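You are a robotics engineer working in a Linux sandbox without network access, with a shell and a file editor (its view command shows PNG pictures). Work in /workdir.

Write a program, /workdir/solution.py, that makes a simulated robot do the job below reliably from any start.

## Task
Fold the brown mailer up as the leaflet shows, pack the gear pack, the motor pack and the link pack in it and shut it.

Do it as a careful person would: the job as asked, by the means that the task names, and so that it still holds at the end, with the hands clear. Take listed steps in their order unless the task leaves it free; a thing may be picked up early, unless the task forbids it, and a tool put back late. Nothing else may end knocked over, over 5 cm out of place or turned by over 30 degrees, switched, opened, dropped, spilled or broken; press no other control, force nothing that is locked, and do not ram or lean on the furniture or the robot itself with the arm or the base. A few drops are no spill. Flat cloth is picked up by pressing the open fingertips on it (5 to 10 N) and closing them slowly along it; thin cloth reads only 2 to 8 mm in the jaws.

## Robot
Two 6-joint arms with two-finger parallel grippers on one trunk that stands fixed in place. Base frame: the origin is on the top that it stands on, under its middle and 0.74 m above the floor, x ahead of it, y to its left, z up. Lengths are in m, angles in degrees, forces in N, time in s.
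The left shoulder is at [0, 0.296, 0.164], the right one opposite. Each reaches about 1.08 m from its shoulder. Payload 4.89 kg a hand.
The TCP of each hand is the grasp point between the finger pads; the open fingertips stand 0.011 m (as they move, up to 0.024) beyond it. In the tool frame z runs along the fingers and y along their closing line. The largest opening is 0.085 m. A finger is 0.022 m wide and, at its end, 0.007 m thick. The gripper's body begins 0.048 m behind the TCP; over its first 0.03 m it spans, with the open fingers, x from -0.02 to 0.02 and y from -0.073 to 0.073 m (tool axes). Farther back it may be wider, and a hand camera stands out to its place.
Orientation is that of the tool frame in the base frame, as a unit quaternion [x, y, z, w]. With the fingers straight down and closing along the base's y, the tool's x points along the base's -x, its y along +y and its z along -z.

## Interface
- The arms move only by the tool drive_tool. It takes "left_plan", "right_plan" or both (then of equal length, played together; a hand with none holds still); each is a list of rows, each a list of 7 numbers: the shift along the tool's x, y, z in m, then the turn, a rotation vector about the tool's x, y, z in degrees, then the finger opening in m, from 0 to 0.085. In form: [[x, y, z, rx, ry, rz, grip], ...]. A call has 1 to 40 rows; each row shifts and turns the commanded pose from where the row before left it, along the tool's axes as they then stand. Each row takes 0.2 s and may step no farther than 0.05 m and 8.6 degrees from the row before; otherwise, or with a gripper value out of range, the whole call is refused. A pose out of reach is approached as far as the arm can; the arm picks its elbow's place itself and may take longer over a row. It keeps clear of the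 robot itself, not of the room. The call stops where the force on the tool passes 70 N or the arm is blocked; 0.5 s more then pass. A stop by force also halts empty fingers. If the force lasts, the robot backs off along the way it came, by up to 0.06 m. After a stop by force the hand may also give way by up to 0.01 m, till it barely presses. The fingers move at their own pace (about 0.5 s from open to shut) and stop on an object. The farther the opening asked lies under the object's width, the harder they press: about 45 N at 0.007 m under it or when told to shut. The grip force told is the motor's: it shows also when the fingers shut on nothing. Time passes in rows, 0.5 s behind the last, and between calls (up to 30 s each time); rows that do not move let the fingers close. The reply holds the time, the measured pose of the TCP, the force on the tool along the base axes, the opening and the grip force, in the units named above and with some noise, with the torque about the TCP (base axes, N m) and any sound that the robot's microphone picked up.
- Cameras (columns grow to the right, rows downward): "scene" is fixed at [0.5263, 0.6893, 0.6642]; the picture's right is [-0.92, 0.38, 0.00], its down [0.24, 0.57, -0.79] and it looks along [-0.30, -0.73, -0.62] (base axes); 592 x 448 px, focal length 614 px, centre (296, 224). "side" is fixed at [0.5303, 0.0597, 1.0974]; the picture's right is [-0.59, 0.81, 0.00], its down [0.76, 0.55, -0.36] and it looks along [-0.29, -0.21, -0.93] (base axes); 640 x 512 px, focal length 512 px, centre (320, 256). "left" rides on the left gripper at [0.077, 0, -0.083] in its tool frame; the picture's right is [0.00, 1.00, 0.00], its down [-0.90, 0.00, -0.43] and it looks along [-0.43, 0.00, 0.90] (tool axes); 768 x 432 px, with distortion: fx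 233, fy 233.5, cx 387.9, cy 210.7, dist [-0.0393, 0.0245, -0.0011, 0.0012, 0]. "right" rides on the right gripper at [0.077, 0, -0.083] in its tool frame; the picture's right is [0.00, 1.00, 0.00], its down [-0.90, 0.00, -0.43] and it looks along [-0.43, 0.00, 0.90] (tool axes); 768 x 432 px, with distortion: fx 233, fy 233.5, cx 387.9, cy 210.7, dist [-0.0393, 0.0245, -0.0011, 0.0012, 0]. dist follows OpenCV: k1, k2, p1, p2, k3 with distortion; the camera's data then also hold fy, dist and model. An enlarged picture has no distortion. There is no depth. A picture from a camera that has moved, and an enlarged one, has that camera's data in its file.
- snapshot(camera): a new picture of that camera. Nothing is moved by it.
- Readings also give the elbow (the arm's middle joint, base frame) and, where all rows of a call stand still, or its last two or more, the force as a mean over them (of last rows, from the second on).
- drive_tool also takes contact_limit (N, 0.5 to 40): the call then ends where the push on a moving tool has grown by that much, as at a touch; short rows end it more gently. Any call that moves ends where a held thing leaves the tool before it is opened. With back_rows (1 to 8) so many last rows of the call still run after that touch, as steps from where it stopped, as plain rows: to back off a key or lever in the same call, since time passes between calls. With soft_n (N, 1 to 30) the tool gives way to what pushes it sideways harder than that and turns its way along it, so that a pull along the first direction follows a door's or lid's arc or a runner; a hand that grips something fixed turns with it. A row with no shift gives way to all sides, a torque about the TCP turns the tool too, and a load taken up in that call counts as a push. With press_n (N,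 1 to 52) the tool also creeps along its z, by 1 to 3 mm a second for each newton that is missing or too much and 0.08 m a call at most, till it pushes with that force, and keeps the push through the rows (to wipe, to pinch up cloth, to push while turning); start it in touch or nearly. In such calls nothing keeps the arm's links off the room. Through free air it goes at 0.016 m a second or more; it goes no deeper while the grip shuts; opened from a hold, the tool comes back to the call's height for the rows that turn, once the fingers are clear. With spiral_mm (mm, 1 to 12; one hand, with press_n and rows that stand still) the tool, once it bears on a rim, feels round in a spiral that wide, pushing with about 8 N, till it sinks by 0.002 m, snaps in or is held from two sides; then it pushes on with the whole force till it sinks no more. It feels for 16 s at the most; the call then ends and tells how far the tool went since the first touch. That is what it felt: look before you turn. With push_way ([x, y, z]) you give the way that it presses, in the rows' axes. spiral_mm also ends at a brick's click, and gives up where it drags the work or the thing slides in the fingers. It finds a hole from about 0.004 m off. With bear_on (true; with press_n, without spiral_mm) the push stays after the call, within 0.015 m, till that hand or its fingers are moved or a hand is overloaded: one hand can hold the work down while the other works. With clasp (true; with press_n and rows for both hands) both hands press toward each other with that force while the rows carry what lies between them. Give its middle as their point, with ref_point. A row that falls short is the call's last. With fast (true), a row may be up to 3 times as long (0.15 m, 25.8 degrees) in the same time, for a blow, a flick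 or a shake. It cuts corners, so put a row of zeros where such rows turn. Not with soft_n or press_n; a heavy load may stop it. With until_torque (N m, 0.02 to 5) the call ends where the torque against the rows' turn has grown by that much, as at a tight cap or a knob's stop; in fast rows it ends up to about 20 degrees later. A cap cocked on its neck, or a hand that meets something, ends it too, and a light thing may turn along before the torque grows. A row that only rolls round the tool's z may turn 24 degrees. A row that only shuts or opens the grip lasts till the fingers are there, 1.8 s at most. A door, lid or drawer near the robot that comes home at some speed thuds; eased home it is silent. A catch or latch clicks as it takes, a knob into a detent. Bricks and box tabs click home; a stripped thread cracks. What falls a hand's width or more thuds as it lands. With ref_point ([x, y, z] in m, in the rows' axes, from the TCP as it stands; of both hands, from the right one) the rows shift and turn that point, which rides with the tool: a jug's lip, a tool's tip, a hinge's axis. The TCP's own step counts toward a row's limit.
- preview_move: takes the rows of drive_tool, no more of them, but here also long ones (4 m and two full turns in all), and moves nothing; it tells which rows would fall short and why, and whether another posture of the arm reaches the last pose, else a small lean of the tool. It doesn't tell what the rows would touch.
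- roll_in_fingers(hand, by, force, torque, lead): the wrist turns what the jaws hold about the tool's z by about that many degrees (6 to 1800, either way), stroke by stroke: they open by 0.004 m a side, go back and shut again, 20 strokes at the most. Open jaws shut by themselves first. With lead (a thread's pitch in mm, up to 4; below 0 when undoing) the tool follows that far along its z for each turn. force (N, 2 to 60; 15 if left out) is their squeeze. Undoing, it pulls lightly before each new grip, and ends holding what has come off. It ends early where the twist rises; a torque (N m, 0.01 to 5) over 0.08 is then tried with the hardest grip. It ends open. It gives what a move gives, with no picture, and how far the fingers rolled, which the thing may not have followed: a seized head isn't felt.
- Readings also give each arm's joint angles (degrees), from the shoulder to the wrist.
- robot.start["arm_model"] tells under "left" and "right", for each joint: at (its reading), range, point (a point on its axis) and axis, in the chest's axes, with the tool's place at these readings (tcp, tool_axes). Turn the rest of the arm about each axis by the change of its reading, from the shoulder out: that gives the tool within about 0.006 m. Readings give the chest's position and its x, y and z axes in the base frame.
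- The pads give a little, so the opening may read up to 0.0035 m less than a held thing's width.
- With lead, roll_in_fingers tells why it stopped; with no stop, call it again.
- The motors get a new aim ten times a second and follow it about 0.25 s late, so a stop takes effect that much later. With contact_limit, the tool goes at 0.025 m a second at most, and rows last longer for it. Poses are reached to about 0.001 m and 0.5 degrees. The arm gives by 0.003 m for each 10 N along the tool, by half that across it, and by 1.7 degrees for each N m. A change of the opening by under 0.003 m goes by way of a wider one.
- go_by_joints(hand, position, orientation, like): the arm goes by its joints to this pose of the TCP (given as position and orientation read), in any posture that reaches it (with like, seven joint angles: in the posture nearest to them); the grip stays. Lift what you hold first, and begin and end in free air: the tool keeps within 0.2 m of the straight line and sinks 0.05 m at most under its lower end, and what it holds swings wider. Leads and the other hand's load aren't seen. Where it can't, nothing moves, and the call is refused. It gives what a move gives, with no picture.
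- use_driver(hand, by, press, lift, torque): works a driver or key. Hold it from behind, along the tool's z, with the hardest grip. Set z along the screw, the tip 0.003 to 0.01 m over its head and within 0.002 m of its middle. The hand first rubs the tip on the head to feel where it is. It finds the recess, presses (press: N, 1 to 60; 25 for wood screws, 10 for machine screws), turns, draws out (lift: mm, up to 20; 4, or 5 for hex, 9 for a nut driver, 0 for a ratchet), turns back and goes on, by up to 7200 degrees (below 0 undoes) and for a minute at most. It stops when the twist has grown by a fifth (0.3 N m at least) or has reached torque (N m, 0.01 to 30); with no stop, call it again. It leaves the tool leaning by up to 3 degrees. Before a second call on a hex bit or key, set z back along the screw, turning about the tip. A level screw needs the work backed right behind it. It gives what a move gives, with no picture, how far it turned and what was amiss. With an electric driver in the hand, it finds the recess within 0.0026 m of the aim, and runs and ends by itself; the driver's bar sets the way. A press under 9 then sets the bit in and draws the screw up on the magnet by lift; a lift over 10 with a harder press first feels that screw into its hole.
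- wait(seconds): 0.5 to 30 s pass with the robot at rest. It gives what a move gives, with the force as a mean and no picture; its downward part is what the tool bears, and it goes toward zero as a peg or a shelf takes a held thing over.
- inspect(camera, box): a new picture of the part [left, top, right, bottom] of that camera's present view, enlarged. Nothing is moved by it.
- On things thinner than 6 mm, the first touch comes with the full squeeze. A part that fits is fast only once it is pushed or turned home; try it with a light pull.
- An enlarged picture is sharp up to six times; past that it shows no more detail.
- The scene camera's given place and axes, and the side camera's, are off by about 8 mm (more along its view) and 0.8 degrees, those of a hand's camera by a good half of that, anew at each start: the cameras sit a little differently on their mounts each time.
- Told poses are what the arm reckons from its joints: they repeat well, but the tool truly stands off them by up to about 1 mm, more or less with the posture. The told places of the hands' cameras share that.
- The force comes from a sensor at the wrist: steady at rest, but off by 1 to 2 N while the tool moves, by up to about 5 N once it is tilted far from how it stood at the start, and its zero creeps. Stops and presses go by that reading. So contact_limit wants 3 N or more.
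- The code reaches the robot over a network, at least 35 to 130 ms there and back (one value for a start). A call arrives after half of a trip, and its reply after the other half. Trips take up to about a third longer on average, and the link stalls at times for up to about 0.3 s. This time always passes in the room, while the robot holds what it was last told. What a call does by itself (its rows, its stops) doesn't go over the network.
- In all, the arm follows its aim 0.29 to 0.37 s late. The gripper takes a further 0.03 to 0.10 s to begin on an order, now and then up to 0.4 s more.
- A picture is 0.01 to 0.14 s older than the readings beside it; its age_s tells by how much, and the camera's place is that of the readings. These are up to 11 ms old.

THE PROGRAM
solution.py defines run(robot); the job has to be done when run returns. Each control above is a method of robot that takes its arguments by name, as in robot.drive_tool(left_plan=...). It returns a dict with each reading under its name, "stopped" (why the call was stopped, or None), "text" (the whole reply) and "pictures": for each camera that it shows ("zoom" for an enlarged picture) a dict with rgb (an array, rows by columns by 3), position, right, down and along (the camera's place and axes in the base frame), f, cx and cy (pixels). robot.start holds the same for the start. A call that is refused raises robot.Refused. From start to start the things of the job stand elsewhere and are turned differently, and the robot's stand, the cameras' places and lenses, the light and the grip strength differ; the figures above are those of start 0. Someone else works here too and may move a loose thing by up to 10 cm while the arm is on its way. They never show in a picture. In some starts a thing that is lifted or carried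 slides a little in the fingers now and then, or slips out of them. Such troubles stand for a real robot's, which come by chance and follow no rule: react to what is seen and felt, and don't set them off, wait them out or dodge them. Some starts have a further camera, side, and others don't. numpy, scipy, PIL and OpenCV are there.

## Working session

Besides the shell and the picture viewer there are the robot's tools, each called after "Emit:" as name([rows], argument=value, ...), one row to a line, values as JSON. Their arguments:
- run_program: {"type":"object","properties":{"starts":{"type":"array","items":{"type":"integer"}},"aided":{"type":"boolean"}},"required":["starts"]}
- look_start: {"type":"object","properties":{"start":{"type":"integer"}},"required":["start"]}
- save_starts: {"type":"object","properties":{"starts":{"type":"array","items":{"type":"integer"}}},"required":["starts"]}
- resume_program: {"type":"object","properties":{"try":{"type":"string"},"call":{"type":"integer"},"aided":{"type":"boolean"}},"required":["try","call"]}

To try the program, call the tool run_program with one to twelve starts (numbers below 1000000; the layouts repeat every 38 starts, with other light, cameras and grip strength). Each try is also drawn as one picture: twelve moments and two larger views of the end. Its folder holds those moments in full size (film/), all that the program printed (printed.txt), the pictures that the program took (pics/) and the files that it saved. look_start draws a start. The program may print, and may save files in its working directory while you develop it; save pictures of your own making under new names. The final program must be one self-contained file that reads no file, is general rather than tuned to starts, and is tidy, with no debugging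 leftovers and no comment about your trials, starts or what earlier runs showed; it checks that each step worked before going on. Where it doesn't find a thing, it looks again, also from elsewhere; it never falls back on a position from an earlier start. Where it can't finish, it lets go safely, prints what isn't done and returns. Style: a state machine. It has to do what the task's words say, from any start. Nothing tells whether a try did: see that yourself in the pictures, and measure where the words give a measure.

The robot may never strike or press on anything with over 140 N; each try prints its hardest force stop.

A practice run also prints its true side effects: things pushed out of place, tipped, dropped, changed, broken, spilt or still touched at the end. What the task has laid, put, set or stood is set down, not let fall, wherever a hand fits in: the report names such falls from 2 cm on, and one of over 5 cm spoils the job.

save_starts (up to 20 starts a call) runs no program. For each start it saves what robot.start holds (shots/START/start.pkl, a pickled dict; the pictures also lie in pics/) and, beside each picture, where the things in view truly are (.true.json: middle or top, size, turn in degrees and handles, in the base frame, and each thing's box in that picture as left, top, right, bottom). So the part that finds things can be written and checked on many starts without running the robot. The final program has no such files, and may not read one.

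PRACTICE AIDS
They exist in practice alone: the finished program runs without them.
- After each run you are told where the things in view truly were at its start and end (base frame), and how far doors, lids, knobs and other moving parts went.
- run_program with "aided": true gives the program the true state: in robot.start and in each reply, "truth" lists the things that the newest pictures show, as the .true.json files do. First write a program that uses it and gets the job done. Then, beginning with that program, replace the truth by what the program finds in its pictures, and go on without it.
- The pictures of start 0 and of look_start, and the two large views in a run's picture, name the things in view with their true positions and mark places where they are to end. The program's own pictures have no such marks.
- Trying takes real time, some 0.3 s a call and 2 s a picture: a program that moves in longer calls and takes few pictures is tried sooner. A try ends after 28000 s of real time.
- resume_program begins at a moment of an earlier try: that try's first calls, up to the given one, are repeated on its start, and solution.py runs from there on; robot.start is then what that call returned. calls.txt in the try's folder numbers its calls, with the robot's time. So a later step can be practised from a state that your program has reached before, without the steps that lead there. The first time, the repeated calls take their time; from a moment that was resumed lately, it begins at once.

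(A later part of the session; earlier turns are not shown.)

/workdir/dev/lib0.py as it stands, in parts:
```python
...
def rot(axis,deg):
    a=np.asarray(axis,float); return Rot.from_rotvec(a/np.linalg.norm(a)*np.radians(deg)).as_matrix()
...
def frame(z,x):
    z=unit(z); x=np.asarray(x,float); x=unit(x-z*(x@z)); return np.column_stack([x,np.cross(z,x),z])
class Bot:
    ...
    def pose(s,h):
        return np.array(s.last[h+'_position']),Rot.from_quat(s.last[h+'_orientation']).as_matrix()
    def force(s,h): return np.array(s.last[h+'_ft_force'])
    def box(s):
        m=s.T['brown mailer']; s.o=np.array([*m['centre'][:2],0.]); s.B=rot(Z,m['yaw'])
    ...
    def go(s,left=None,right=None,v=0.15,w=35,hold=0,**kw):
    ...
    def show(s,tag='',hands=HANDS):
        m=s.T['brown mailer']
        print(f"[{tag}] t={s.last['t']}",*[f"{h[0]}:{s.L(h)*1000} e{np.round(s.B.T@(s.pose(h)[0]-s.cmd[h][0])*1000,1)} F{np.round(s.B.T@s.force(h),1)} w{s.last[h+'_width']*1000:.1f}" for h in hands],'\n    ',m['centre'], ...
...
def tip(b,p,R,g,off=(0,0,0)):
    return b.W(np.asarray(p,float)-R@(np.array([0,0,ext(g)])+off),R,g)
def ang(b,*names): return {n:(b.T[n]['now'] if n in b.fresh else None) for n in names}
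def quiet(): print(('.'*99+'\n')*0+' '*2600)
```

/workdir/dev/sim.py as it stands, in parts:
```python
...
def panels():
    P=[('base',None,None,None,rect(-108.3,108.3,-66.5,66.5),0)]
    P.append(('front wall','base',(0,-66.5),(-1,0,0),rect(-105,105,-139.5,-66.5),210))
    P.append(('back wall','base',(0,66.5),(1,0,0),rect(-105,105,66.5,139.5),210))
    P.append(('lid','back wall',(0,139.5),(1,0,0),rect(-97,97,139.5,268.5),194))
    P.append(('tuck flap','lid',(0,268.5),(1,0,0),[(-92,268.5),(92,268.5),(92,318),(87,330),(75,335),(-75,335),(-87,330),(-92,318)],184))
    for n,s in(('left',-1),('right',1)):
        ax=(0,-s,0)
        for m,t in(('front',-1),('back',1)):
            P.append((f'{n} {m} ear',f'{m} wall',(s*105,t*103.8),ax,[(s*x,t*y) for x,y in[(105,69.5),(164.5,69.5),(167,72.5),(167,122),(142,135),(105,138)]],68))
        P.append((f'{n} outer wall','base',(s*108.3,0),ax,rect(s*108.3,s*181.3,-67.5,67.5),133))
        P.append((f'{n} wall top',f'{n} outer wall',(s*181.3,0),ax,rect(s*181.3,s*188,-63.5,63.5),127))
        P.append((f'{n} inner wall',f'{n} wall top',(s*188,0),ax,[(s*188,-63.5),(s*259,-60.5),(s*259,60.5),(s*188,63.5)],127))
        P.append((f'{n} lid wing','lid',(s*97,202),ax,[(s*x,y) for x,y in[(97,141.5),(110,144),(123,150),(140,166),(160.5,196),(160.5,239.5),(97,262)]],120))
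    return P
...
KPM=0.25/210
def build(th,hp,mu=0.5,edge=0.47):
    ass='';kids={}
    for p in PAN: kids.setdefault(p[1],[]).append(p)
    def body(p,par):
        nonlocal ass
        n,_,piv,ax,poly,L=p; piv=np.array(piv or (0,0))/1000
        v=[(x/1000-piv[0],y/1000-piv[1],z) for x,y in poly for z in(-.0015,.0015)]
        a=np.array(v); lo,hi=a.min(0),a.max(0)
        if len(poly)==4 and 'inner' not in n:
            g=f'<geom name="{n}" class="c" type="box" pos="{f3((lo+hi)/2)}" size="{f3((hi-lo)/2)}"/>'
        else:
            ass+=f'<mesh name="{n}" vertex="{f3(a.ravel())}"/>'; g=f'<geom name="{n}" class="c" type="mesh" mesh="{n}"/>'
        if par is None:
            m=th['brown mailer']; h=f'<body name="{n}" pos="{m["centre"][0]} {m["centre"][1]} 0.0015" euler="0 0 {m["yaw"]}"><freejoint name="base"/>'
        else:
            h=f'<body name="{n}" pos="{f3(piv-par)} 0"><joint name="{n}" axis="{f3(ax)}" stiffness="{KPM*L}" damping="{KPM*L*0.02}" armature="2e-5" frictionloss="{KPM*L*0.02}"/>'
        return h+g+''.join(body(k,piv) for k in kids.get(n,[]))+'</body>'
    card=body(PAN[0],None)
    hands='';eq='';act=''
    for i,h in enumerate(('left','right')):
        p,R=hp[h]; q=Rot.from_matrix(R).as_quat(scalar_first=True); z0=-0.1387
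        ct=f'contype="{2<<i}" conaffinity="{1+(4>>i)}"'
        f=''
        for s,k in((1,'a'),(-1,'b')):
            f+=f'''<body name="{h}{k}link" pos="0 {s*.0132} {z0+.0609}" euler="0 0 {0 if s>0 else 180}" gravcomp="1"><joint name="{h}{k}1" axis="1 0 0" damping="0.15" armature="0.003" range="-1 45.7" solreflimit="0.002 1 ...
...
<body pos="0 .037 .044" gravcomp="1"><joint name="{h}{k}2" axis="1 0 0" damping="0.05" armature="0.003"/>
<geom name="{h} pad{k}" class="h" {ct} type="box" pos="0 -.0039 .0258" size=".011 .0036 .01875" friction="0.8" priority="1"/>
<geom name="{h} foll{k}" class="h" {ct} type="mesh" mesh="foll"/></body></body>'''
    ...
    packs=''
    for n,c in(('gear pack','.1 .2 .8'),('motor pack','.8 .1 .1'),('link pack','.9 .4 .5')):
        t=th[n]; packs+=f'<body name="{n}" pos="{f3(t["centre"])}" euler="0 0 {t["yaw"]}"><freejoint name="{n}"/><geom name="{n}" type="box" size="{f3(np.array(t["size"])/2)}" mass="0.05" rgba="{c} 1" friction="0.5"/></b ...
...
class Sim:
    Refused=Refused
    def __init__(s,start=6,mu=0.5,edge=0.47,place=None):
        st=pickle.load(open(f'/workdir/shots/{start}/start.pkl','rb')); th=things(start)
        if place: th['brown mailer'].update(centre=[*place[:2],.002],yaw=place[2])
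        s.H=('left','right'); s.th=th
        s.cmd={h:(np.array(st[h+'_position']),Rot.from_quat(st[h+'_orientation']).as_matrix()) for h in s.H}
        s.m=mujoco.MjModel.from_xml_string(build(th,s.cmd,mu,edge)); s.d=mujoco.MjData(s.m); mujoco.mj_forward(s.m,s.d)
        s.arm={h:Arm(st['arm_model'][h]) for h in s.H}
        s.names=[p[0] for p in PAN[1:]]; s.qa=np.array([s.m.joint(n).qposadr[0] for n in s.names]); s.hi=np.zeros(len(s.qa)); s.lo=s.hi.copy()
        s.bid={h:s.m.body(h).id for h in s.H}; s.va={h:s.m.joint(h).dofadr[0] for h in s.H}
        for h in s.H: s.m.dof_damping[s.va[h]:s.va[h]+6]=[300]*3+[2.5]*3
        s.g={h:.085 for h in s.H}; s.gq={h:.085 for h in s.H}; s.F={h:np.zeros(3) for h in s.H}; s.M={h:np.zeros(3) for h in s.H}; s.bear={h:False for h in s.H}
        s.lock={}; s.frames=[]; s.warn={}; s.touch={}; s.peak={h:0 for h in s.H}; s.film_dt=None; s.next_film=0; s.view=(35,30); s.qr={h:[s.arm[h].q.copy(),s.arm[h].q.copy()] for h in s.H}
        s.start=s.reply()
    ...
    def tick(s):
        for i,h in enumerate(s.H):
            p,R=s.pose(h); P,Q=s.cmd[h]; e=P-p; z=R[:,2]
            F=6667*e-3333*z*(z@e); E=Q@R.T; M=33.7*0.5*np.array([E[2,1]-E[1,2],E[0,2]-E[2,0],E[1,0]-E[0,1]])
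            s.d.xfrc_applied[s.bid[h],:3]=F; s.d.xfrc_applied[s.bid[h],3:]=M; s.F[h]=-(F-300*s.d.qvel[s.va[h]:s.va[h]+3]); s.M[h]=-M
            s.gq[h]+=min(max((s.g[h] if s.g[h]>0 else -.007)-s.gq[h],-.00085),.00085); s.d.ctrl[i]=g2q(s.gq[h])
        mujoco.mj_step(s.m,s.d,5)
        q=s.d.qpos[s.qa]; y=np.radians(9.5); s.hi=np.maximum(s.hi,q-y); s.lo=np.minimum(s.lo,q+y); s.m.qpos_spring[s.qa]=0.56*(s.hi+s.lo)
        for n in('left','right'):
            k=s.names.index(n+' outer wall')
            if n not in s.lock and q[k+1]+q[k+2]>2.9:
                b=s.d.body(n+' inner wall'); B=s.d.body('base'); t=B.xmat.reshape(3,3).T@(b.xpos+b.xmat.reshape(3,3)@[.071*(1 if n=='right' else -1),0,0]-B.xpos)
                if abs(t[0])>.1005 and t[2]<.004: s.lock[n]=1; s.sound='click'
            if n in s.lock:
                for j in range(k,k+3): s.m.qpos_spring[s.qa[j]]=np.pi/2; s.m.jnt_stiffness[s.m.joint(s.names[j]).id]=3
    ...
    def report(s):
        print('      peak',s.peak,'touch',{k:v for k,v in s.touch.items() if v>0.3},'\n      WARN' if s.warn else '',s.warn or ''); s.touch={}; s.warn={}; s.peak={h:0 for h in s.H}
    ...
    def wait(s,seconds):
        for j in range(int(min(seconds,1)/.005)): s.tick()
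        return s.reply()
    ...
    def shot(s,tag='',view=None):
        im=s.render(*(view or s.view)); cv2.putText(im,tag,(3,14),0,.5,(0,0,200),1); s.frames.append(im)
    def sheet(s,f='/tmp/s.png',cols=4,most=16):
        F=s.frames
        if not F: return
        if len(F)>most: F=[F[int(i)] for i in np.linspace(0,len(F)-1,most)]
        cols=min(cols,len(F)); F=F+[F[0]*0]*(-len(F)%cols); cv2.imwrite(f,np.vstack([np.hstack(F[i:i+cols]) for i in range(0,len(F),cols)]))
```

View /tmp/r.png

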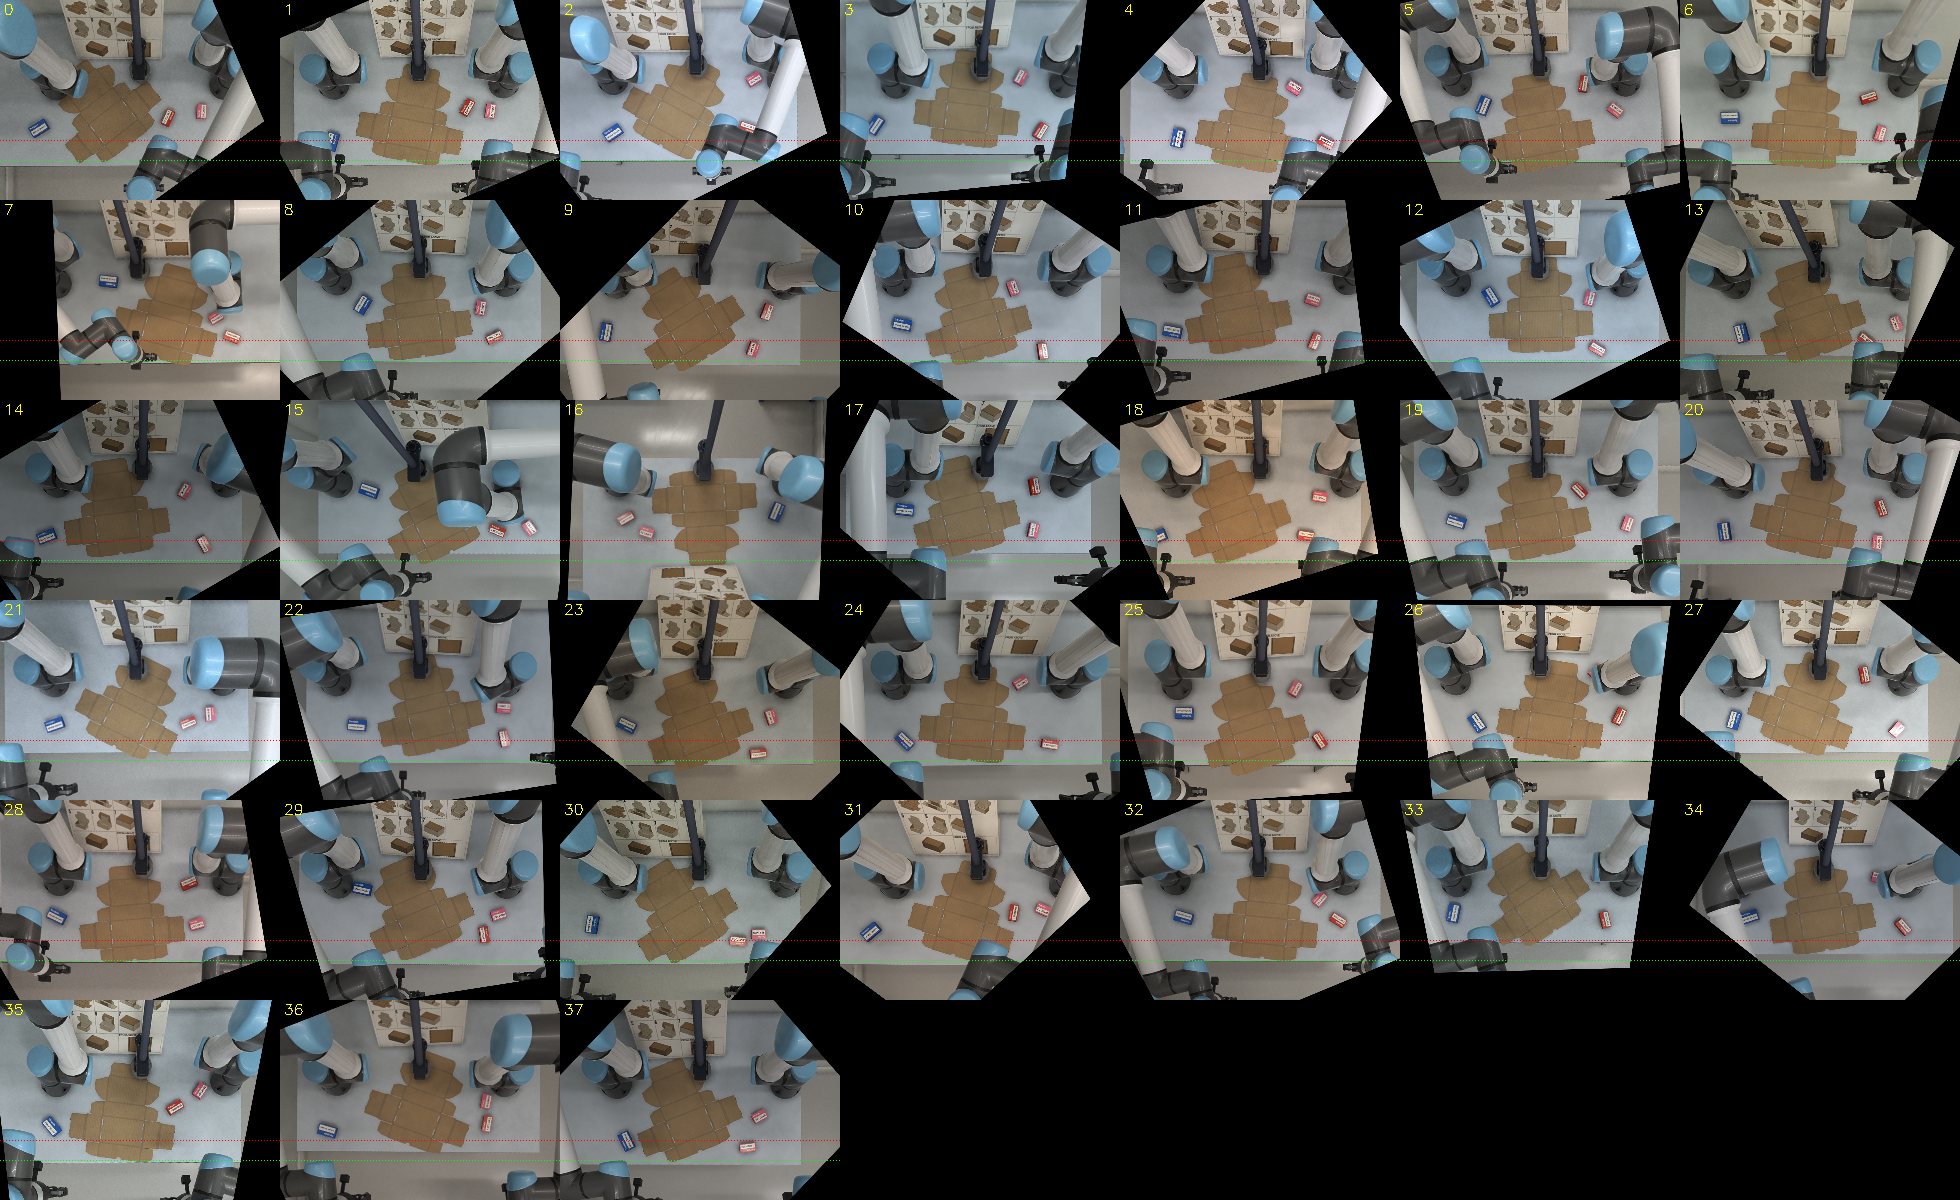

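```bash
cd /workdir
cat > /tmp/t.py <<'E'
import sys; sys.path.insert(0,'/workdir/dev')
from sim import *; from lib0 import *
def preset(s,**A):
    for n,a in A.items():
        for k,m in enumerate(s.names):
            if m.replace(' ','_').endswith(n): s.hi[k]=np.radians(max(a,0))/.56; s.lo[k]=np.radians(min(a,0))/.56; s.d.qpos[s.qa[k]]=np.radians(a)
def sides(b): return ' '.join(f"{b.T[n]['now']:.0f}" for n in('front wall','back wall','left front ear','left back ear','left outer wall','left wall top','left inner wall','right outer wall','right wall top','right inner wall'))+f" {b.T['brown mailer']['centre']} {b.T['brown mailer']['yaw']} {b.T['brown mailer']['tilt']}"
def trial(wall,ear,film=False):
    s=Sim(36,place=(.32,-0.02,-90),edge=.45); preset(s,front_wall=wall,back_wall=wall,ear=ear,lid=-8,outer_wall=25,wall_top=8,inner_wall=8)
    for n in('gear pack','motor pack','link pack'): s.d.joint(n).qpos[0]-=.5
    s.wait(1); s.view=(20,25); b=Bot(s); b.box()
    def both(x,z,tilt,g,ref,**k):
        P={}
        for h,sg in(('left',-1),('right',1)):
            R=rot(Y,sg*tilt)@frame(-Z,-Y); o=R[:,1]@X*sg>0
            P[h]=tip(b,[sg*x,0,z],R,g,[0,(1 if o else -1)*ref*g/2,0])
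        b.go(**P,**k)
        if film: print(x,z,sides(b),np.round(b.B.T@b.force('right'),1)); s.report(); s.shot(f'{x} {z}')
    both(.28,.2,0,.05,-1); both(.275,.02,0,.05,-1)
    both(.2,.04,10,.05,-1,v=.04)
    both(.14,.055,20,.05,-1,v=.04)
    both(.118,.06,20,.05,-1,v=.04)
    both(.118,.082,20,.05,-1,v=.04)
    both(.09,.082,20,.05,-1,v=.04)
    both(.064,.08,20,.05,-1,v=.04)
    both(.062,.06,10,.05,-1,v=.04)
    both(.061,.03,0,.05,-1,v=.04)
    for g in(.04,.03,.02,.012,.005): both(.1105 if g>.01 else .1075,.03,0,g,1,v=.025)
    both(.11,.03,0,.03,.33); both(.11,.12,0,.03,.33)
    print(wall,ear,sides(b),s.lock)
    if film: s.sheet()
if __name__=='__main__': trial(72,88,True)
E
python3 /tmp/t.py | cut -c1-330
```

```text
0.28 0.2 72 68 88 88 23 7 8 23 7 8 [0.3198, -0.02, 0.0015] -90.0 0 [-0.  0. -0.]
      peak {'left': 12.4, 'right': 11.9} touch {}  
0.275 0.02 72 68 88 88 23 7 8 23 7 8 [0.3198, -0.02, 0.0015] -90.0 0 [ 0. -0. -0.]
      peak {'left': 7.6, 'right': 7.6} touch {}  
0.2 0.04 72 68 88 88 41 18 17 41 18 17 [0.3198, -0.02, 0.0015] -90.0 0 [ 0.6 -0.   0.1]
      peak {'left': 3.3, 'right': 3.3} touch {'left follb|left inner wall': 0.6, 'right folla|right inner wall': 0.6}  
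0.14 0.055 72 68 88 88 68 20 18 68 20 18 [0.3198, -0.02, 0.0015] -90.0 0 [1.3 0.  0.6]
      peak {'left': 4.0, 'right': 4.0} touch {'left follb|left inner wall': 0.5, 'right folla|right inner wall': 0.5, 'left padb|left outer wall': 0.4, 'right pada|right outer wall': 0.4}  
0.118 0.06 72 68 89 89 88 9 8 88 9 8 [0.3195, -0.02, 0.0018] -90.0 0 [ 2.  -0.1 -0.1]
      peak {'left': 4.8, 'right': 4.8} touch {'left padb|left outer wall': 1.2, 'left follb|left inner wall': 0.4, 'right pada|right outer wall': 1.2, 'right folla|right inner wall': 0.4}  
0.118 0.082 72 55 89 90 88 12 11 88 13 11 [0.2859, -0.02, 0.0395] -90.0 35 [ 1.7  0.2 -0.1]
      peak {'left': 3.7, 'right': 3.7} touch {'left padb|left outer wall': 2.0, 'right pada|right outer wall': 2.0, 'left follb|left inner wall': 0.8, 'right folla|right inner wall': 0.5}  
0.09 0.082 46 44 128 127 118 9 8 118 9 8 [0.2836, -0.02, 0.0449] -90.0 41 [ 9.2 -0.1 -0.1]
      peak {'left': 10.7, 'right': 10.6} touch {'left padb|left outer wall': 11.4, 'left follb|left inner wall': 0.5, 'right pada|right outer wall': 10.9, 'right folla|right inner wall': 0.5}  
0.064 0.08 41 38 127 126 119 29 16 119 27 14 [0.2848, -0.0191, 0.015] -89.4 12 [ 2.7 -2.1  3.8]
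      peak {'left': 13.7, 'right': 13.7} touch {'left padb|left outer wall': 10.9, 'right pada|right outer wall': 10.9, 'left padb|left wall top': 7.0, 'right pada|right wall top': 7.6, 'left padb|left inner wall': 4.2, 'right pada|right inner wall': 4.7}  
0.062 0.06 40 39 124 124 115 60 42 115 64 44 [0.2943, -0.0182, 0.0014] -89.5 0 [-2.2 -0.1  8. ]
      peak {'left': 9.4, 'right': 11.2} touch {'left padb|left inner wall': 6.7, 'right pada|right inner wall': 11.1}  
0.061 0.03 34 34 93 93 91 66 72 91 67 72 [0.2943, -0.0183, 0.0015] -89.5 0 [-0.4 -0.   2.1]
      peak {'left': 10.6, 'right': 16.6} touch {'left padb|left inner wall': 7.8, 'right pada|right inner wall': 13.4, 'left pada|left outer wall': 1.0}  
0.1105 0.03 34 34 91 91 90 68 79 89 68 77 [0.2943, -0.0197, 0.0015] -89.5 0 [-0.3 -0.1  1.1]
      peak {'left': 5.0, 'right': 3.9} touch {'left pada|left outer wall': 8.3, 'left padb|left inner wall': 2.3, 'right pada|right inner wall': 2.1, 'right padb|right outer wall': 4.5}  
0.1105 0.03 34 34 91 91 90 71 85 89 72 84 [0.2943, -0.0198, 0.0015] -89.5 0 [-0.3 -0.1  0.7]
      peak {'left': 7.4, 'right': 6.5} touch {'left pada|left outer wall': 8.2, 'left padb|left inner wall': 3.1, 'right padb|right outer wall': 7.3, 'right pada|right inner wall': 2.9}  
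0.1105 0.03 33 33 90 90 90 76 91 89 76 90 [0.2943, -0.0198, 0.0015] -89.6 0 [-0.4 -0.1  0.7]
      peak {'left': 6.2, 'right': 5.6} touch {'left pada|left outer wall': 8.9, 'left padb|left inner wall': 4.4, 'right padb|right outer wall': 7.8, 'right pada|right inner wall': 3.6}  
0.1105 0.03 33 33 90 90 90 81 96 89 81 96 [0.2943, -0.0198, 0.0015] -89.6 0 [-0.4 -0.2  0.3]
      peak {'left': 4.4, 'right': 3.9} touch {'left pada|left outer wall': 7.4, 'left padb|left inner wall': 3.3, 'right padb|right outer wall': 7.1, 'right pada|right inner wall': 4.1}  
0.1075 0.03 33 33 90 90 90 90 90 90 90 90 [0.2943, -0.0198, 0.0015] -89.7 0 [ 3.2 -0.9  0.4]
      peak {'left': 13.5, 'right': 13.3} touch {'left pada|left outer wall': 13.0, 'left padb|left inner wall': 22.1, 'right padb|right outer wall': 12.5, 'right pada|right inner wall': 22.5}  
0.11 0.03 33 32 90 90 90 90 90 90 90 90 [0.2943, -0.0198, 0.0015] -89.7 0 [-0.  0. -0.]
      peak {'left': 3.4, 'right': 3.4} touch {'left pada|left outer wall': 11.4, 'left padb|left inner wall': 11.2, 'right padb|right outer wall': 7.3, 'right pada|right inner wall': 14.2}  
0.11 0.12 33 32 89 89 90 90 90 90 90 90 [0.2943, -0.0198, 0.0015] -89.7 0 [ 0. -0.  0.]
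      peak {'left': 8.8, 'right': 8.8} touch {}  
72 88 33 32 89 89 90 90 90 90 90 90 [0.2943, -0.0198, 0.0015] -89.7 0 {'left': 1, 'right': 1}
```

View /tmp/s.png

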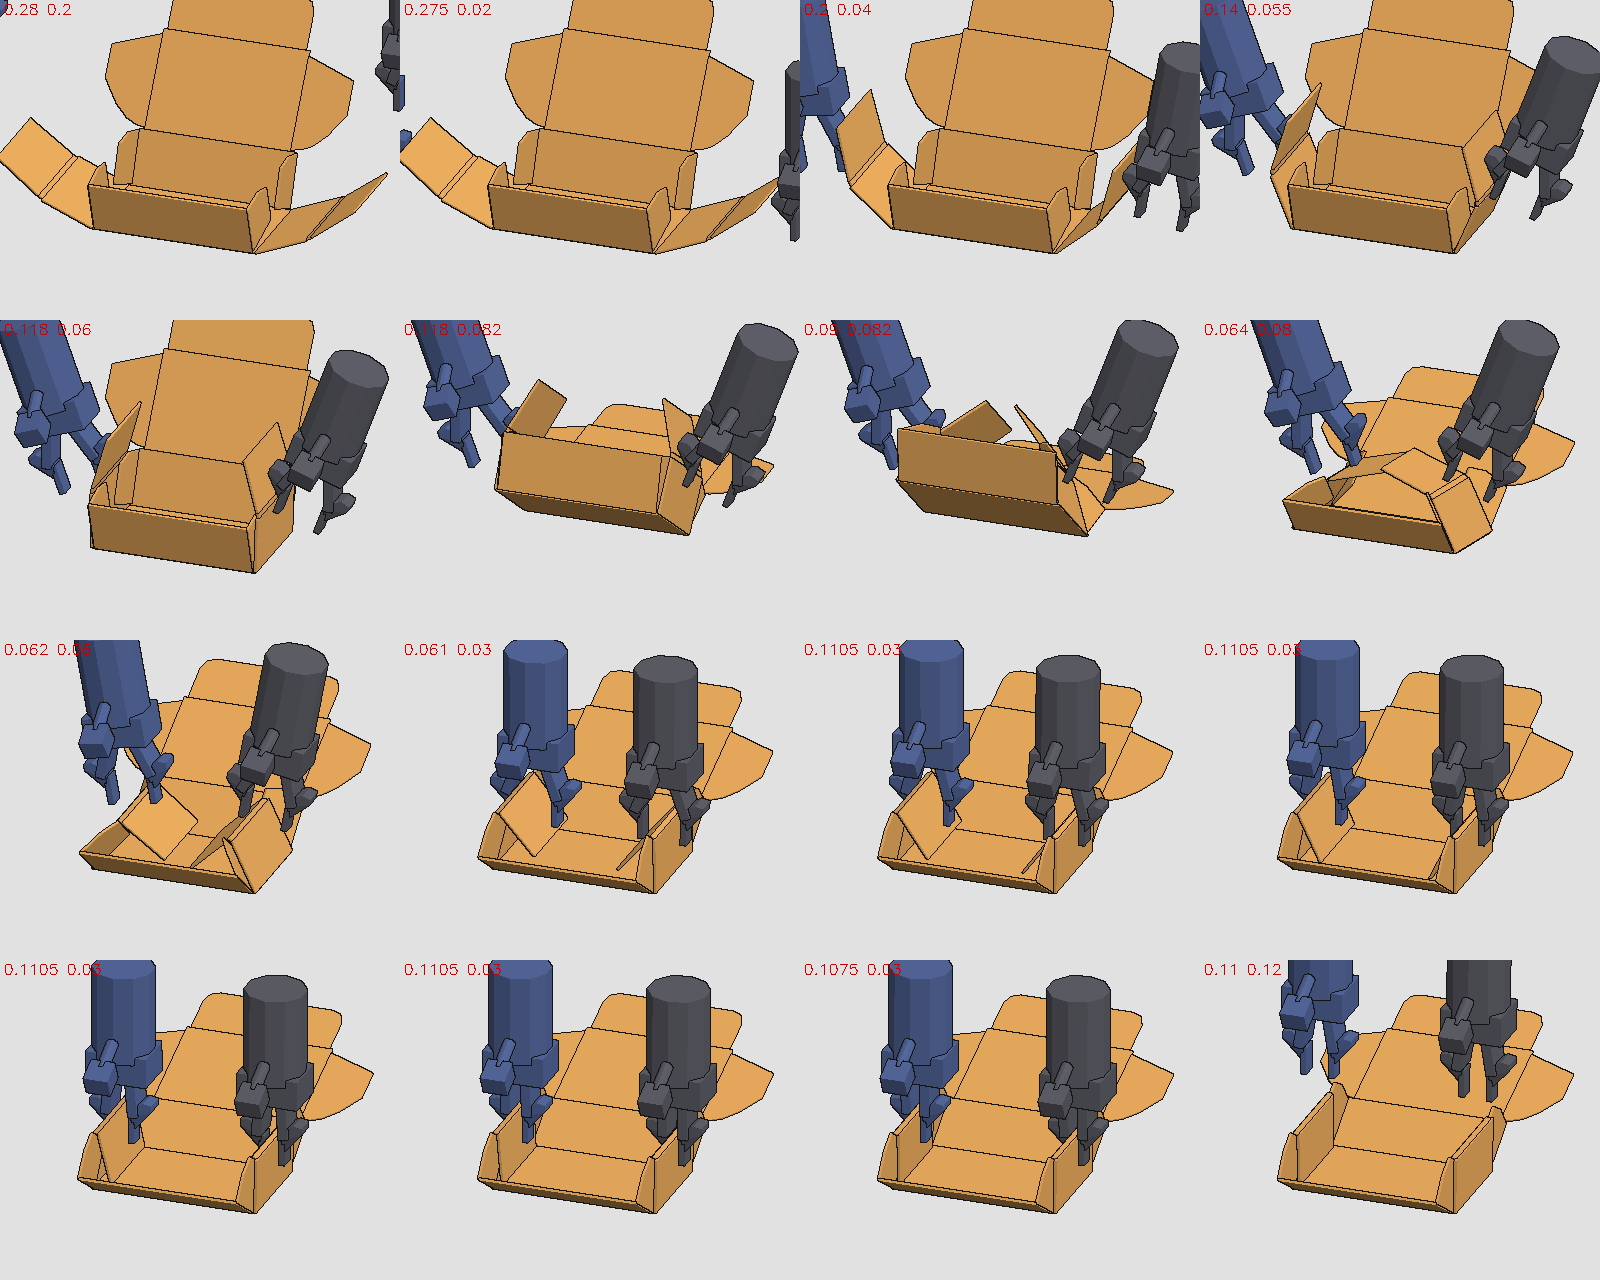

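```bash
cd /workdir
cat > dev/e.py <<'E'
def run(robot):
    t0=time.time()
    b=Bot(robot); b.box(); W=b.W
    D=frame(-Z,Y); S=frame(-Z,X)
    b.go(left=tip(b,[0.29,0,0.03],S,0.0),right=(b.pose('right')[0]+0.02*Z,))
    b.go(left=tip(b,[0.27,0,0.11],S,0.0),right=(b.pose('right')[0]+0.08*Z,))
    b.go(left=tip(b,[0.12,-0.125,0.11],D,0.0),right=tip(b,[-0.09,0.01,0.11],frame(-Z,-X),0.07)); b.box()
    b.go(left=tip(b,[0.12,-0.125,0.012],D,0.0),right=tip(b,[-0.09,0.01,0.008],frame(-Z,-X),0.07))
    b.go(right=(None,),hold=5,press_n=20,bear_on=True); b.box(); b.show('hold')
    def at(a):
        d=np.array([np.cos(np.radians(a)),np.sin(np.radians(a)),0]); n=np.array([d[1],-d[0],0])
        R=rot(X,-np.interp(a,[60,130],[0,22]))@D
        return tip(b,np.array([.105,-.067,.012])+.048*d+n*(.0015+.011*abs(n@R[:,0])+.007*abs(n@R[:,1])),R,0.0)
    last=-55
    for A in (0,45,90,130,160,178):
        b.go(left=[at(a) for a in np.linspace(last,A,10)],v=0.08,w=40); print(A,ang(b,'front wall','right front ear'),b.B.T@b.force('left'))
        last=A*.56-62
        b.go(left=[at(a) for a in np.linspace(A,last,8)],v=0.1,w=40); print('  rel',ang(b,'front wall','right front ear'))
    b.go(left=tip(b,[0.25,-0.1,0.2],D,0.0),right=tip(b,[-0.09,0.01,0.02],frame(-Z,-X),0.07))
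    b.go(right=tip(b,[0,0.05,0.02],D,0.085)); b.go(right=tip(b,[0,0.05,0.006],D,0.085))
    b.go(right=(None,),hold=4,press_n=10); b.show('press')
    p,R=b.cmd['right']
    b.go(right=(p+[0,0.04,0],rot(Z,25)@R),press_n=10,v=.05,w=20); b.show('drag')
    p,R=b.cmd['right']
    b.go(right=(p+[-0.08,0.0,0],rot(Z,-25)@R),press_n=6,v=.05,w=20); b.show('drag into mast')
    print(time.time()-t0);quiet()
E
cat dev/lib0.py dev/e.py > solution.py; tail -3 runs/010_start6/calls.txt
```

```text
33 91.9 s drive_tool
34 92.0 s snapshot
35 92.2 s snapshot
```

Emit:
resume_program(try="010_start6", call=33, aided=true)

```text
start 6: the program ran to its end; ended at 151 s after 23 calls; force stops 0; side effects: order is still touched; order right side is still touched; picture: runs/011_start6/film.png
truly, at the start (base frame, m): brown mailer middle [0.34, -0.075, 0.002], turned 85.0 degrees; gear pack middle [0.234, -0.441, 0.008], turned -88.0 degrees; brown mailer inside top [0.336, -0.074, 0.003], turned 85.0 degrees; motor pack middle [0.138, 0.247, 0.009], turned -72.0 degrees; link pack middle [0.317, 0.303, 0.008], turned 161.0 degrees; brown mailer left front ear middle [0.43, -0.218, 0.002], turned to -0.0 degrees (shut 90.0, open 0.0); brown mailer right front ear middle [0.454, 0.051, 0.002], turned to -0.0 degrees (shut 90.0, open 0.0); brown mailer right inner wall middle [0.361, 0.149, 0.002], turned to 0.0 degrees (shut 90.0, open 0.0); brown mailer front wall middle [0.443, -0.084, 0.002], turned to 0.0 degrees (shut 90.0, open 0.0); brown mailer right wall top middle [0.357, 0.109, 0.002], turned to 0.0 degrees (shut 90.0, open 0.0); brown mailer left inner wall middle [0.32, -0.298, 0.002], turned to 0.0 degrees (shut 90.0, open 0.0); brown mailer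 left wall top middle [0.324, -0.259, 0.002], turned to 0.0 degrees (shut 90.0, open 0.0); brown mailer left outer wall middle [0.328, -0.219, 0.002], turned to 0.0 degrees (shut 90.0, open 0.0); brown mailer right outer wall middle [0.353, 0.07, 0.002], turned to -0.0 degrees (shut 90.0, open 0.0)
truly, at the end (base frame, m): brown mailer middle [0.297, -0.105, 0.002], turned 116.0 degrees; gear pack middle [0.237, -0.457, 0.008], turned -84.0 degrees; motor pack middle [0.138, 0.247, 0.009], turned -72.0 degrees; link pack middle [0.317, 0.303, 0.008], turned 161.0 degrees; brown mailer right outer wall middle [0.233, 0.026, 0.002], turned to -0.0 degrees (shut 90.0, open 0.0); brown mailer right wall top middle [0.216, 0.061, 0.002], turned to 0.4 degrees (shut 90.0, open 0.0); brown mailer right back ear middle [0.146, -0.028, 0.002], turned to 0.0 degrees (shut 90.0, open 0.0); brown mailer right front ear middle [0.295, 0.044, 0.037], turned to 10.5 degrees (shut 90.0, open 0.0); brown mailer right inner wall middle [0.198, 0.097, 0.002], turned to 0.2 degrees (shut 90.0, open 0.0); brown mailer back wall middle [0.204, -0.15, 0.002], turned to 0.0 degrees (shut 90.0, open 0.0); brown mailer front wall middle [0.359, -0.075, 0.038], turned to 85.8 degrees (shut 90.0, open 0.0); brown mailer right lid wing middle [0.057, -0.083, 0.002], turned to 0.1 degrees (shut 90.0, open 0.0); brown mailer lid middle [0.113, -0.194, 0.002], turned to -0.0 degrees (shut 90.0, open 0.0); brown mailer left back ear middle [0.264, -0.271, 0.002], turned to 0.3 degrees (shut 90.0, open 0.0); brown mailer left outer wall middle [0.36, -0.235, 0.002], turned to 0.0 degrees (shut 90.0, open 0.0); brown mailer left front ear middle [0.431, -0.183, 0.035], turned to -36.1 degrees (shut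 90.0, open 0.0)
truly, parts that move: brown mailer left front ear turns from 90 (shut) to 0 (open) degrees: -0 at the start, -76.4 to -0 on the way, -36.1 at the end; brown mailer right front ear turns from 90 (shut) to 0 (open) degrees: -0 at the start, -76.4 to 47.5 on the way, 10.5 at the end; brown mailer right inner wall turns from 90 (shut) to 0 (open) degrees: 0 at the start, 0 to 4.2 on the way, 0.2 at the end; brown mailer front wall turns from 90 (shut) to 0 (open) degrees: 0 at the start, 0 to 161.1 on the way, 85.8 at the end; brown mailer right wall top turns from 90 (shut) to 0 (open) degrees: 0 at the start, 0 to 4.4 on the way, 0.4 at the end; brown mailer left inner wall turns from 90 (shut) to 0 (open) degrees: 0 at the start, 0 to 0 on the way, 0 at the end; brown mailer left wall top turns from 90 (shut) to 0 (open) degrees: 0 at the start, -0.1 to 0 on the way, -0.1 at the end; brown mailer left outer wall turns from 90 (shut) to 0 (open) degrees: 0 at the start, 0 to 0.4 on the way, 0 at the end
```

```bash
cd /workdir; W=200 dev/p
```

```text
== /workdir/runs/011_start6/
STOP stopped in row 1 (right hand): the held thing left the tool; the commanded pose is now the measured one
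[hold] t=102.4 l:[ 120.3873 -126.4756   35.2   ] e[ 0.4 -0.5 -0.7] F[-0.2 -0.  -0.7] w0.0 r:[-89.626    7.7768  17.9   ] e[0. 0. 0.] F[-1.6  0.3 18.8] w71.5
     [0.352, -0.053, 0.002] 88.0 0 {'right front ear': -36.8, 'left outer wall': 0.1, 'left wall top': 0.0, 'left front ear': -36.8, 'left back ear': 0.0, 'front wall': 86.5, 'right outer wall': 0.1, 
0 {'front wall': 92.1, 'right front ear': 1.0} [-0.1685 -0.9064 -1.2   ]
  rel {'front wall': 87.1, 'right front ear': -14.1}
45 {'front wall': 94.6, 'right front ear': 37.6} [13.3154 -5.9389  3.    ]
  rel {'front wall': 87.2, 'right front ear': 4.8}
90 {'front wall': 92.7, 'right front ear': 47.5} [19.2105 -2.8313 12.4   ]
  rel {'front wall': 87.3, 'right front ear': 10.9}
130 {'front wall': 101.8, 'right front ear': 10.9} [17.9402  2.0273 17.7   ]
  rel {'front wall': 87.3, 'right front ear': 10.7}
160 {'front wall': 100.3, 'right front ear': 11.8} [8.8828 3.5121 7.5   ]
  rel {'front wall': 87.3, 'right front ear': 10.9}
178 {'front wall': 93.8, 'right front ear': 12.3} [5.5918 3.1971 6.7   ]
  rel {'front wall': 87.3, 'right front ear': 10.9}
[press] t=146.6 l:[ 250.3922 -101.4232  223.8   ] e[ 0.4 -1.4 -0.1] F[ 0.1 -0.2 -0.3] w0.0 r:[-0.3598 50.4182 13.    ] e[0. 0. 0.] F[-2.2 -3.8  9.4] w85.9
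     [0.332, -0.135, 0.002] 109.0 0 {'right outer wall': -0.0, 'right front ear': 10.6, 'right wall top': 0.5, 'right back ear': 0.0, 'front wall': 86.3, 'back wall': 0.0, 'right inner wall': 0.2, 'ri
[drag] t=148.8 l:[ 250.3922 -101.4232  223.8   ] e[ 0.4 -1.4 -0.1] F[ 0.1 -0.3 -0.6] w0.0 r:[39.7704 53.1203 13.    ] e[0. 0. 0.] F[-3.7  1.6  9.8] w85.9
     [0.35, -0.105, 0.002] 117.0 0 {'right outer wall': -0.0, 'right front ear': 10.6, 'right wall top': 0.5, 'right back ear': 0.0, 'right inner wall': 0.2, 'front wall': 86.0, 'back wall': 0.0, 'rig
[drag into mast] t=151.2 l:[ 250.3922 -101.4232  223.8   ] e[ 0.4 -1.4 -0.1] F[-0.3 -0.4 -0.6] w0.0 r:[ 36.9679 133.3714  13.5   ] e[0. 0. 0.] F[-0.  -2.3  4.2] w85.2
     [0.297, -0.105, 0.002] 116.0 0 {'right outer wall': -0.0, 'right wall top': 0.4, 'right back ear': 0.0, 'right front ear': 10.5, 'right inner wall': 0.2, 'back wall': 0.0, 'front wall': 85.8, 'ri
124.2164933681488
```

```bash
cd /workdir
python3 - <<'E'
s=open('/workdir/dev/sim.py').read()
s=s.replace("s.m.qpos_spring[s.qa]=0.56*(s.hi+s.lo)","r=s.m.qpos_spring[s.qa]; r=np.maximum(r,np.minimum(.56*(q-y)+.15*s.lo,q-y)); s.m.qpos_spring[s.qa]=np.minimum(r,np.maximum(.56*(q+y)+.15*s.hi,q+y))")
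s=s.replace('friction="0.8" priority="1"','friction="{muf}" priority="1"').replace('def build(th,hp,mu=0.5,edge=0.47)','def build(th,hp,mu=0.5,edge=0.47,muf=0.8)').replace('place=None):','place=None,muf=0.8):').replace('build(th,s.cmd,mu,edge)','build(th,s.cmd,mu,edge,muf)')
s+='''    def preset(s,**A):
        for n,a in A.items():
            for k,m in enumerate(s.names):
                if m.replace(' ','_').endswith(n): s.hi[k]=np.radians(max(a,0))/.56; s.lo[k]=np.radians(min(a,0))/.56; s.d.qpos[s.qa[k]]=s.m.qpos_spring[s.qa[k]]=np.radians(a)
        s.start=s.wait(1)
    def nopacks(s):
        for i,n in enumerate(('gear pack','motor pack','link pack')): s.d.joint(n).qpos[:2]=[-.3,.2*i]
'''
open('/workdir/dev/sim.py','w').write(s)
E
cat > /tmp/t2.py <<'E'
import sys; sys.path.insert(0,'/workdir/dev')
from sim import *; from lib0 import *
for mu in (.3,.45,.6,.8):
    s=Sim(6,mu=mu); s.nopacks(); s.preset(front_wall=87,front_ear=-37); b=Bot(s); b.box()
    D=frame(-Z,Y)
    b.go(left=tip(b,[0.12,-0.125,0.11],D,0.0),right=tip(b,[-0.09,0.01,0.11],frame(-Z,-X),0.07)); b.box()
    b.go(left=tip(b,[0.12,-0.125,0.012],D,0.0),right=tip(b,[-0.09,0.01,0.008],frame(-Z,-X),0.07))
    b.go(right=(None,),hold=5,press_n=20,bear_on=True); b.box()
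    def at(a):
        d=np.array([np.cos(np.radians(a)),np.sin(np.radians(a)),0]); n=np.array([d[1],-d[0],0])
        R=rot(X,-np.interp(a,[60,130],[0,22]))@D
        return tip(b,np.array([.105,-.067,.012])+.048*d+n*(.0015+.011*abs(n@R[:,0])+.007*abs(n@R[:,1])),R,0.0)
    last=-55
    for A in (0,45,90):
        b.go(left=[at(a) for a in np.linspace(last,A,10)],v=0.08,w=40); print(mu,A,ang(b,'front wall','right front ear'),b.B.T@b.force('left'),b.T['brown mailer']['centre'])
        last=A*.56-62
        b.go(left=[at(a) for a in np.linspace(A,last,8)],v=0.1,w=40); print('  rel',ang(b,'front wall','right front ear'))
    s.report()
E
python3 /tmp/t2.py
```

```text
0.3 0 {'front wall': 95.1, 'right front ear': 5.5} [ 0.053  -0.7092  0.0481] [0.34, -0.075, 0.0015]
  rel {'front wall': 86.8, 'right front ear': -12.1}
0.3 45 {'front wall': 98.7, 'right front ear': 40.9} [ 9.1097 -8.2337  3.7827] [0.3326, -0.0759, 0.0043]
  rel {'front wall': 86.9, 'right front ear': 7.7}
0.3 90 {'front wall': 91.5, 'right front ear': 78.3} [23.7301 -3.5949  0.6075] [0.3159, -0.1018, 0.0017]
  rel {'front wall': 86.9, 'right front ear': 29.6}
      peak {'left': 38.6, 'right': 35.3} touch {'right pada|base': 19.0, 'right padb|base': 15.7, 'left linka|right front ear': 0.4, 'left linkb|right front ear': 5.2, 'right follb|front wall': 17.2, 'left follb|right front ear': 53.5}  
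0.45 0 {'front wall': 95.1, 'right front ear': 5.5} [ 0.0523 -0.7096  0.0467] [0.34, -0.075, 0.0015]
  rel {'front wall': 86.8, 'right front ear': -12.1}
0.45 45 {'front wall': 98.8, 'right front ear': 37.8} [ 9.5712 -9.1254  3.933 ] [0.3321, -0.076, 0.004]
  rel {'front wall': 86.9, 'right front ear': 5.9}
0.45 90 {'front wall': 91.8, 'right front ear': 78.1} [31.6968 -4.8433  1.6617] [0.3153, -0.1, 0.0027]
  rel {'front wall': 86.9, 'right front ear': 28.9}
      peak {'left': 43.8, 'right': 37.5} touch {'right pada|base': 16.4, 'right padb|base': 6.2, 'left linka|right front ear': 0.4, 'left linkb|right front ear': 7.1, 'right follb|front wall': 11.4, 'left follb|right front ear': 57.4}  
0.6 0 {'front wall': 95.1, 'right front ear': 5.5} [ 0.0506 -0.7099  0.047 ] [0.34, -0.075, 0.0015]
  rel {'front wall': 86.8, 'right front ear': -12.1}
0.6 45 {'front wall': 99.2, 'right front ear': 38.1} [ 11.0778 -10.8539   4.6645] [0.3325, -0.0754, 0.0041]
  rel {'front wall': 86.9, 'right front ear': 6.1}
0.6 90 {'front wall': 92.1, 'right front ear': 78.4} [33.8621 -4.7802  2.7659] [0.3157, -0.0988, 0.0032]
  rel {'front wall': 86.9, 'right front ear': 28.6}
      peak {'left': 57.5, 'right': 42.4} touch {'right pada|base': 18.5, 'right padb|base': 14.1, 'left linka|right front ear': 0.4, 'left linkb|right front ear': 8.7, 'right follb|front wall': 16.9, 'left follb|right front ear': 65.6}  
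0.8 0 {'front wall': 95.1, 'right front ear': 5.5} [ 0.0371 -0.712   0.0373] [0.34, -0.075, 0.0015]
  rel {'front wall': 86.8, 'right front ear': -12.1}
0.8 45 {'front wall': 99.6, 'right front ear': 38.2} [ 12.4669 -12.6795   5.3337] [0.3328, -0.075, 0.0043]
  rel {'front wall': 86.9, 'right front ear': 6.2}
STOP stopped in row 9: force
0.8 90 {'front wall': 96.7, 'right front ear': 57.3} [ 8.1495 -3.9485 -1.08  ] [0.3249, -0.0784, 0.0059]
STOP stopped in row 2: force
  rel {'front wall': 95.3, 'right front ear': 65.1}
      peak {'left': 78.7, 'right': 48.1} touch {'right pada|base': 14.1, 'right padb|base': 9.3, 'left linka|right front ear': 0.5, 'left linkb|right front ear': 10.4, 'right follb|front wall': 23.6, 'left follb|right front ear': 78.4}  
```

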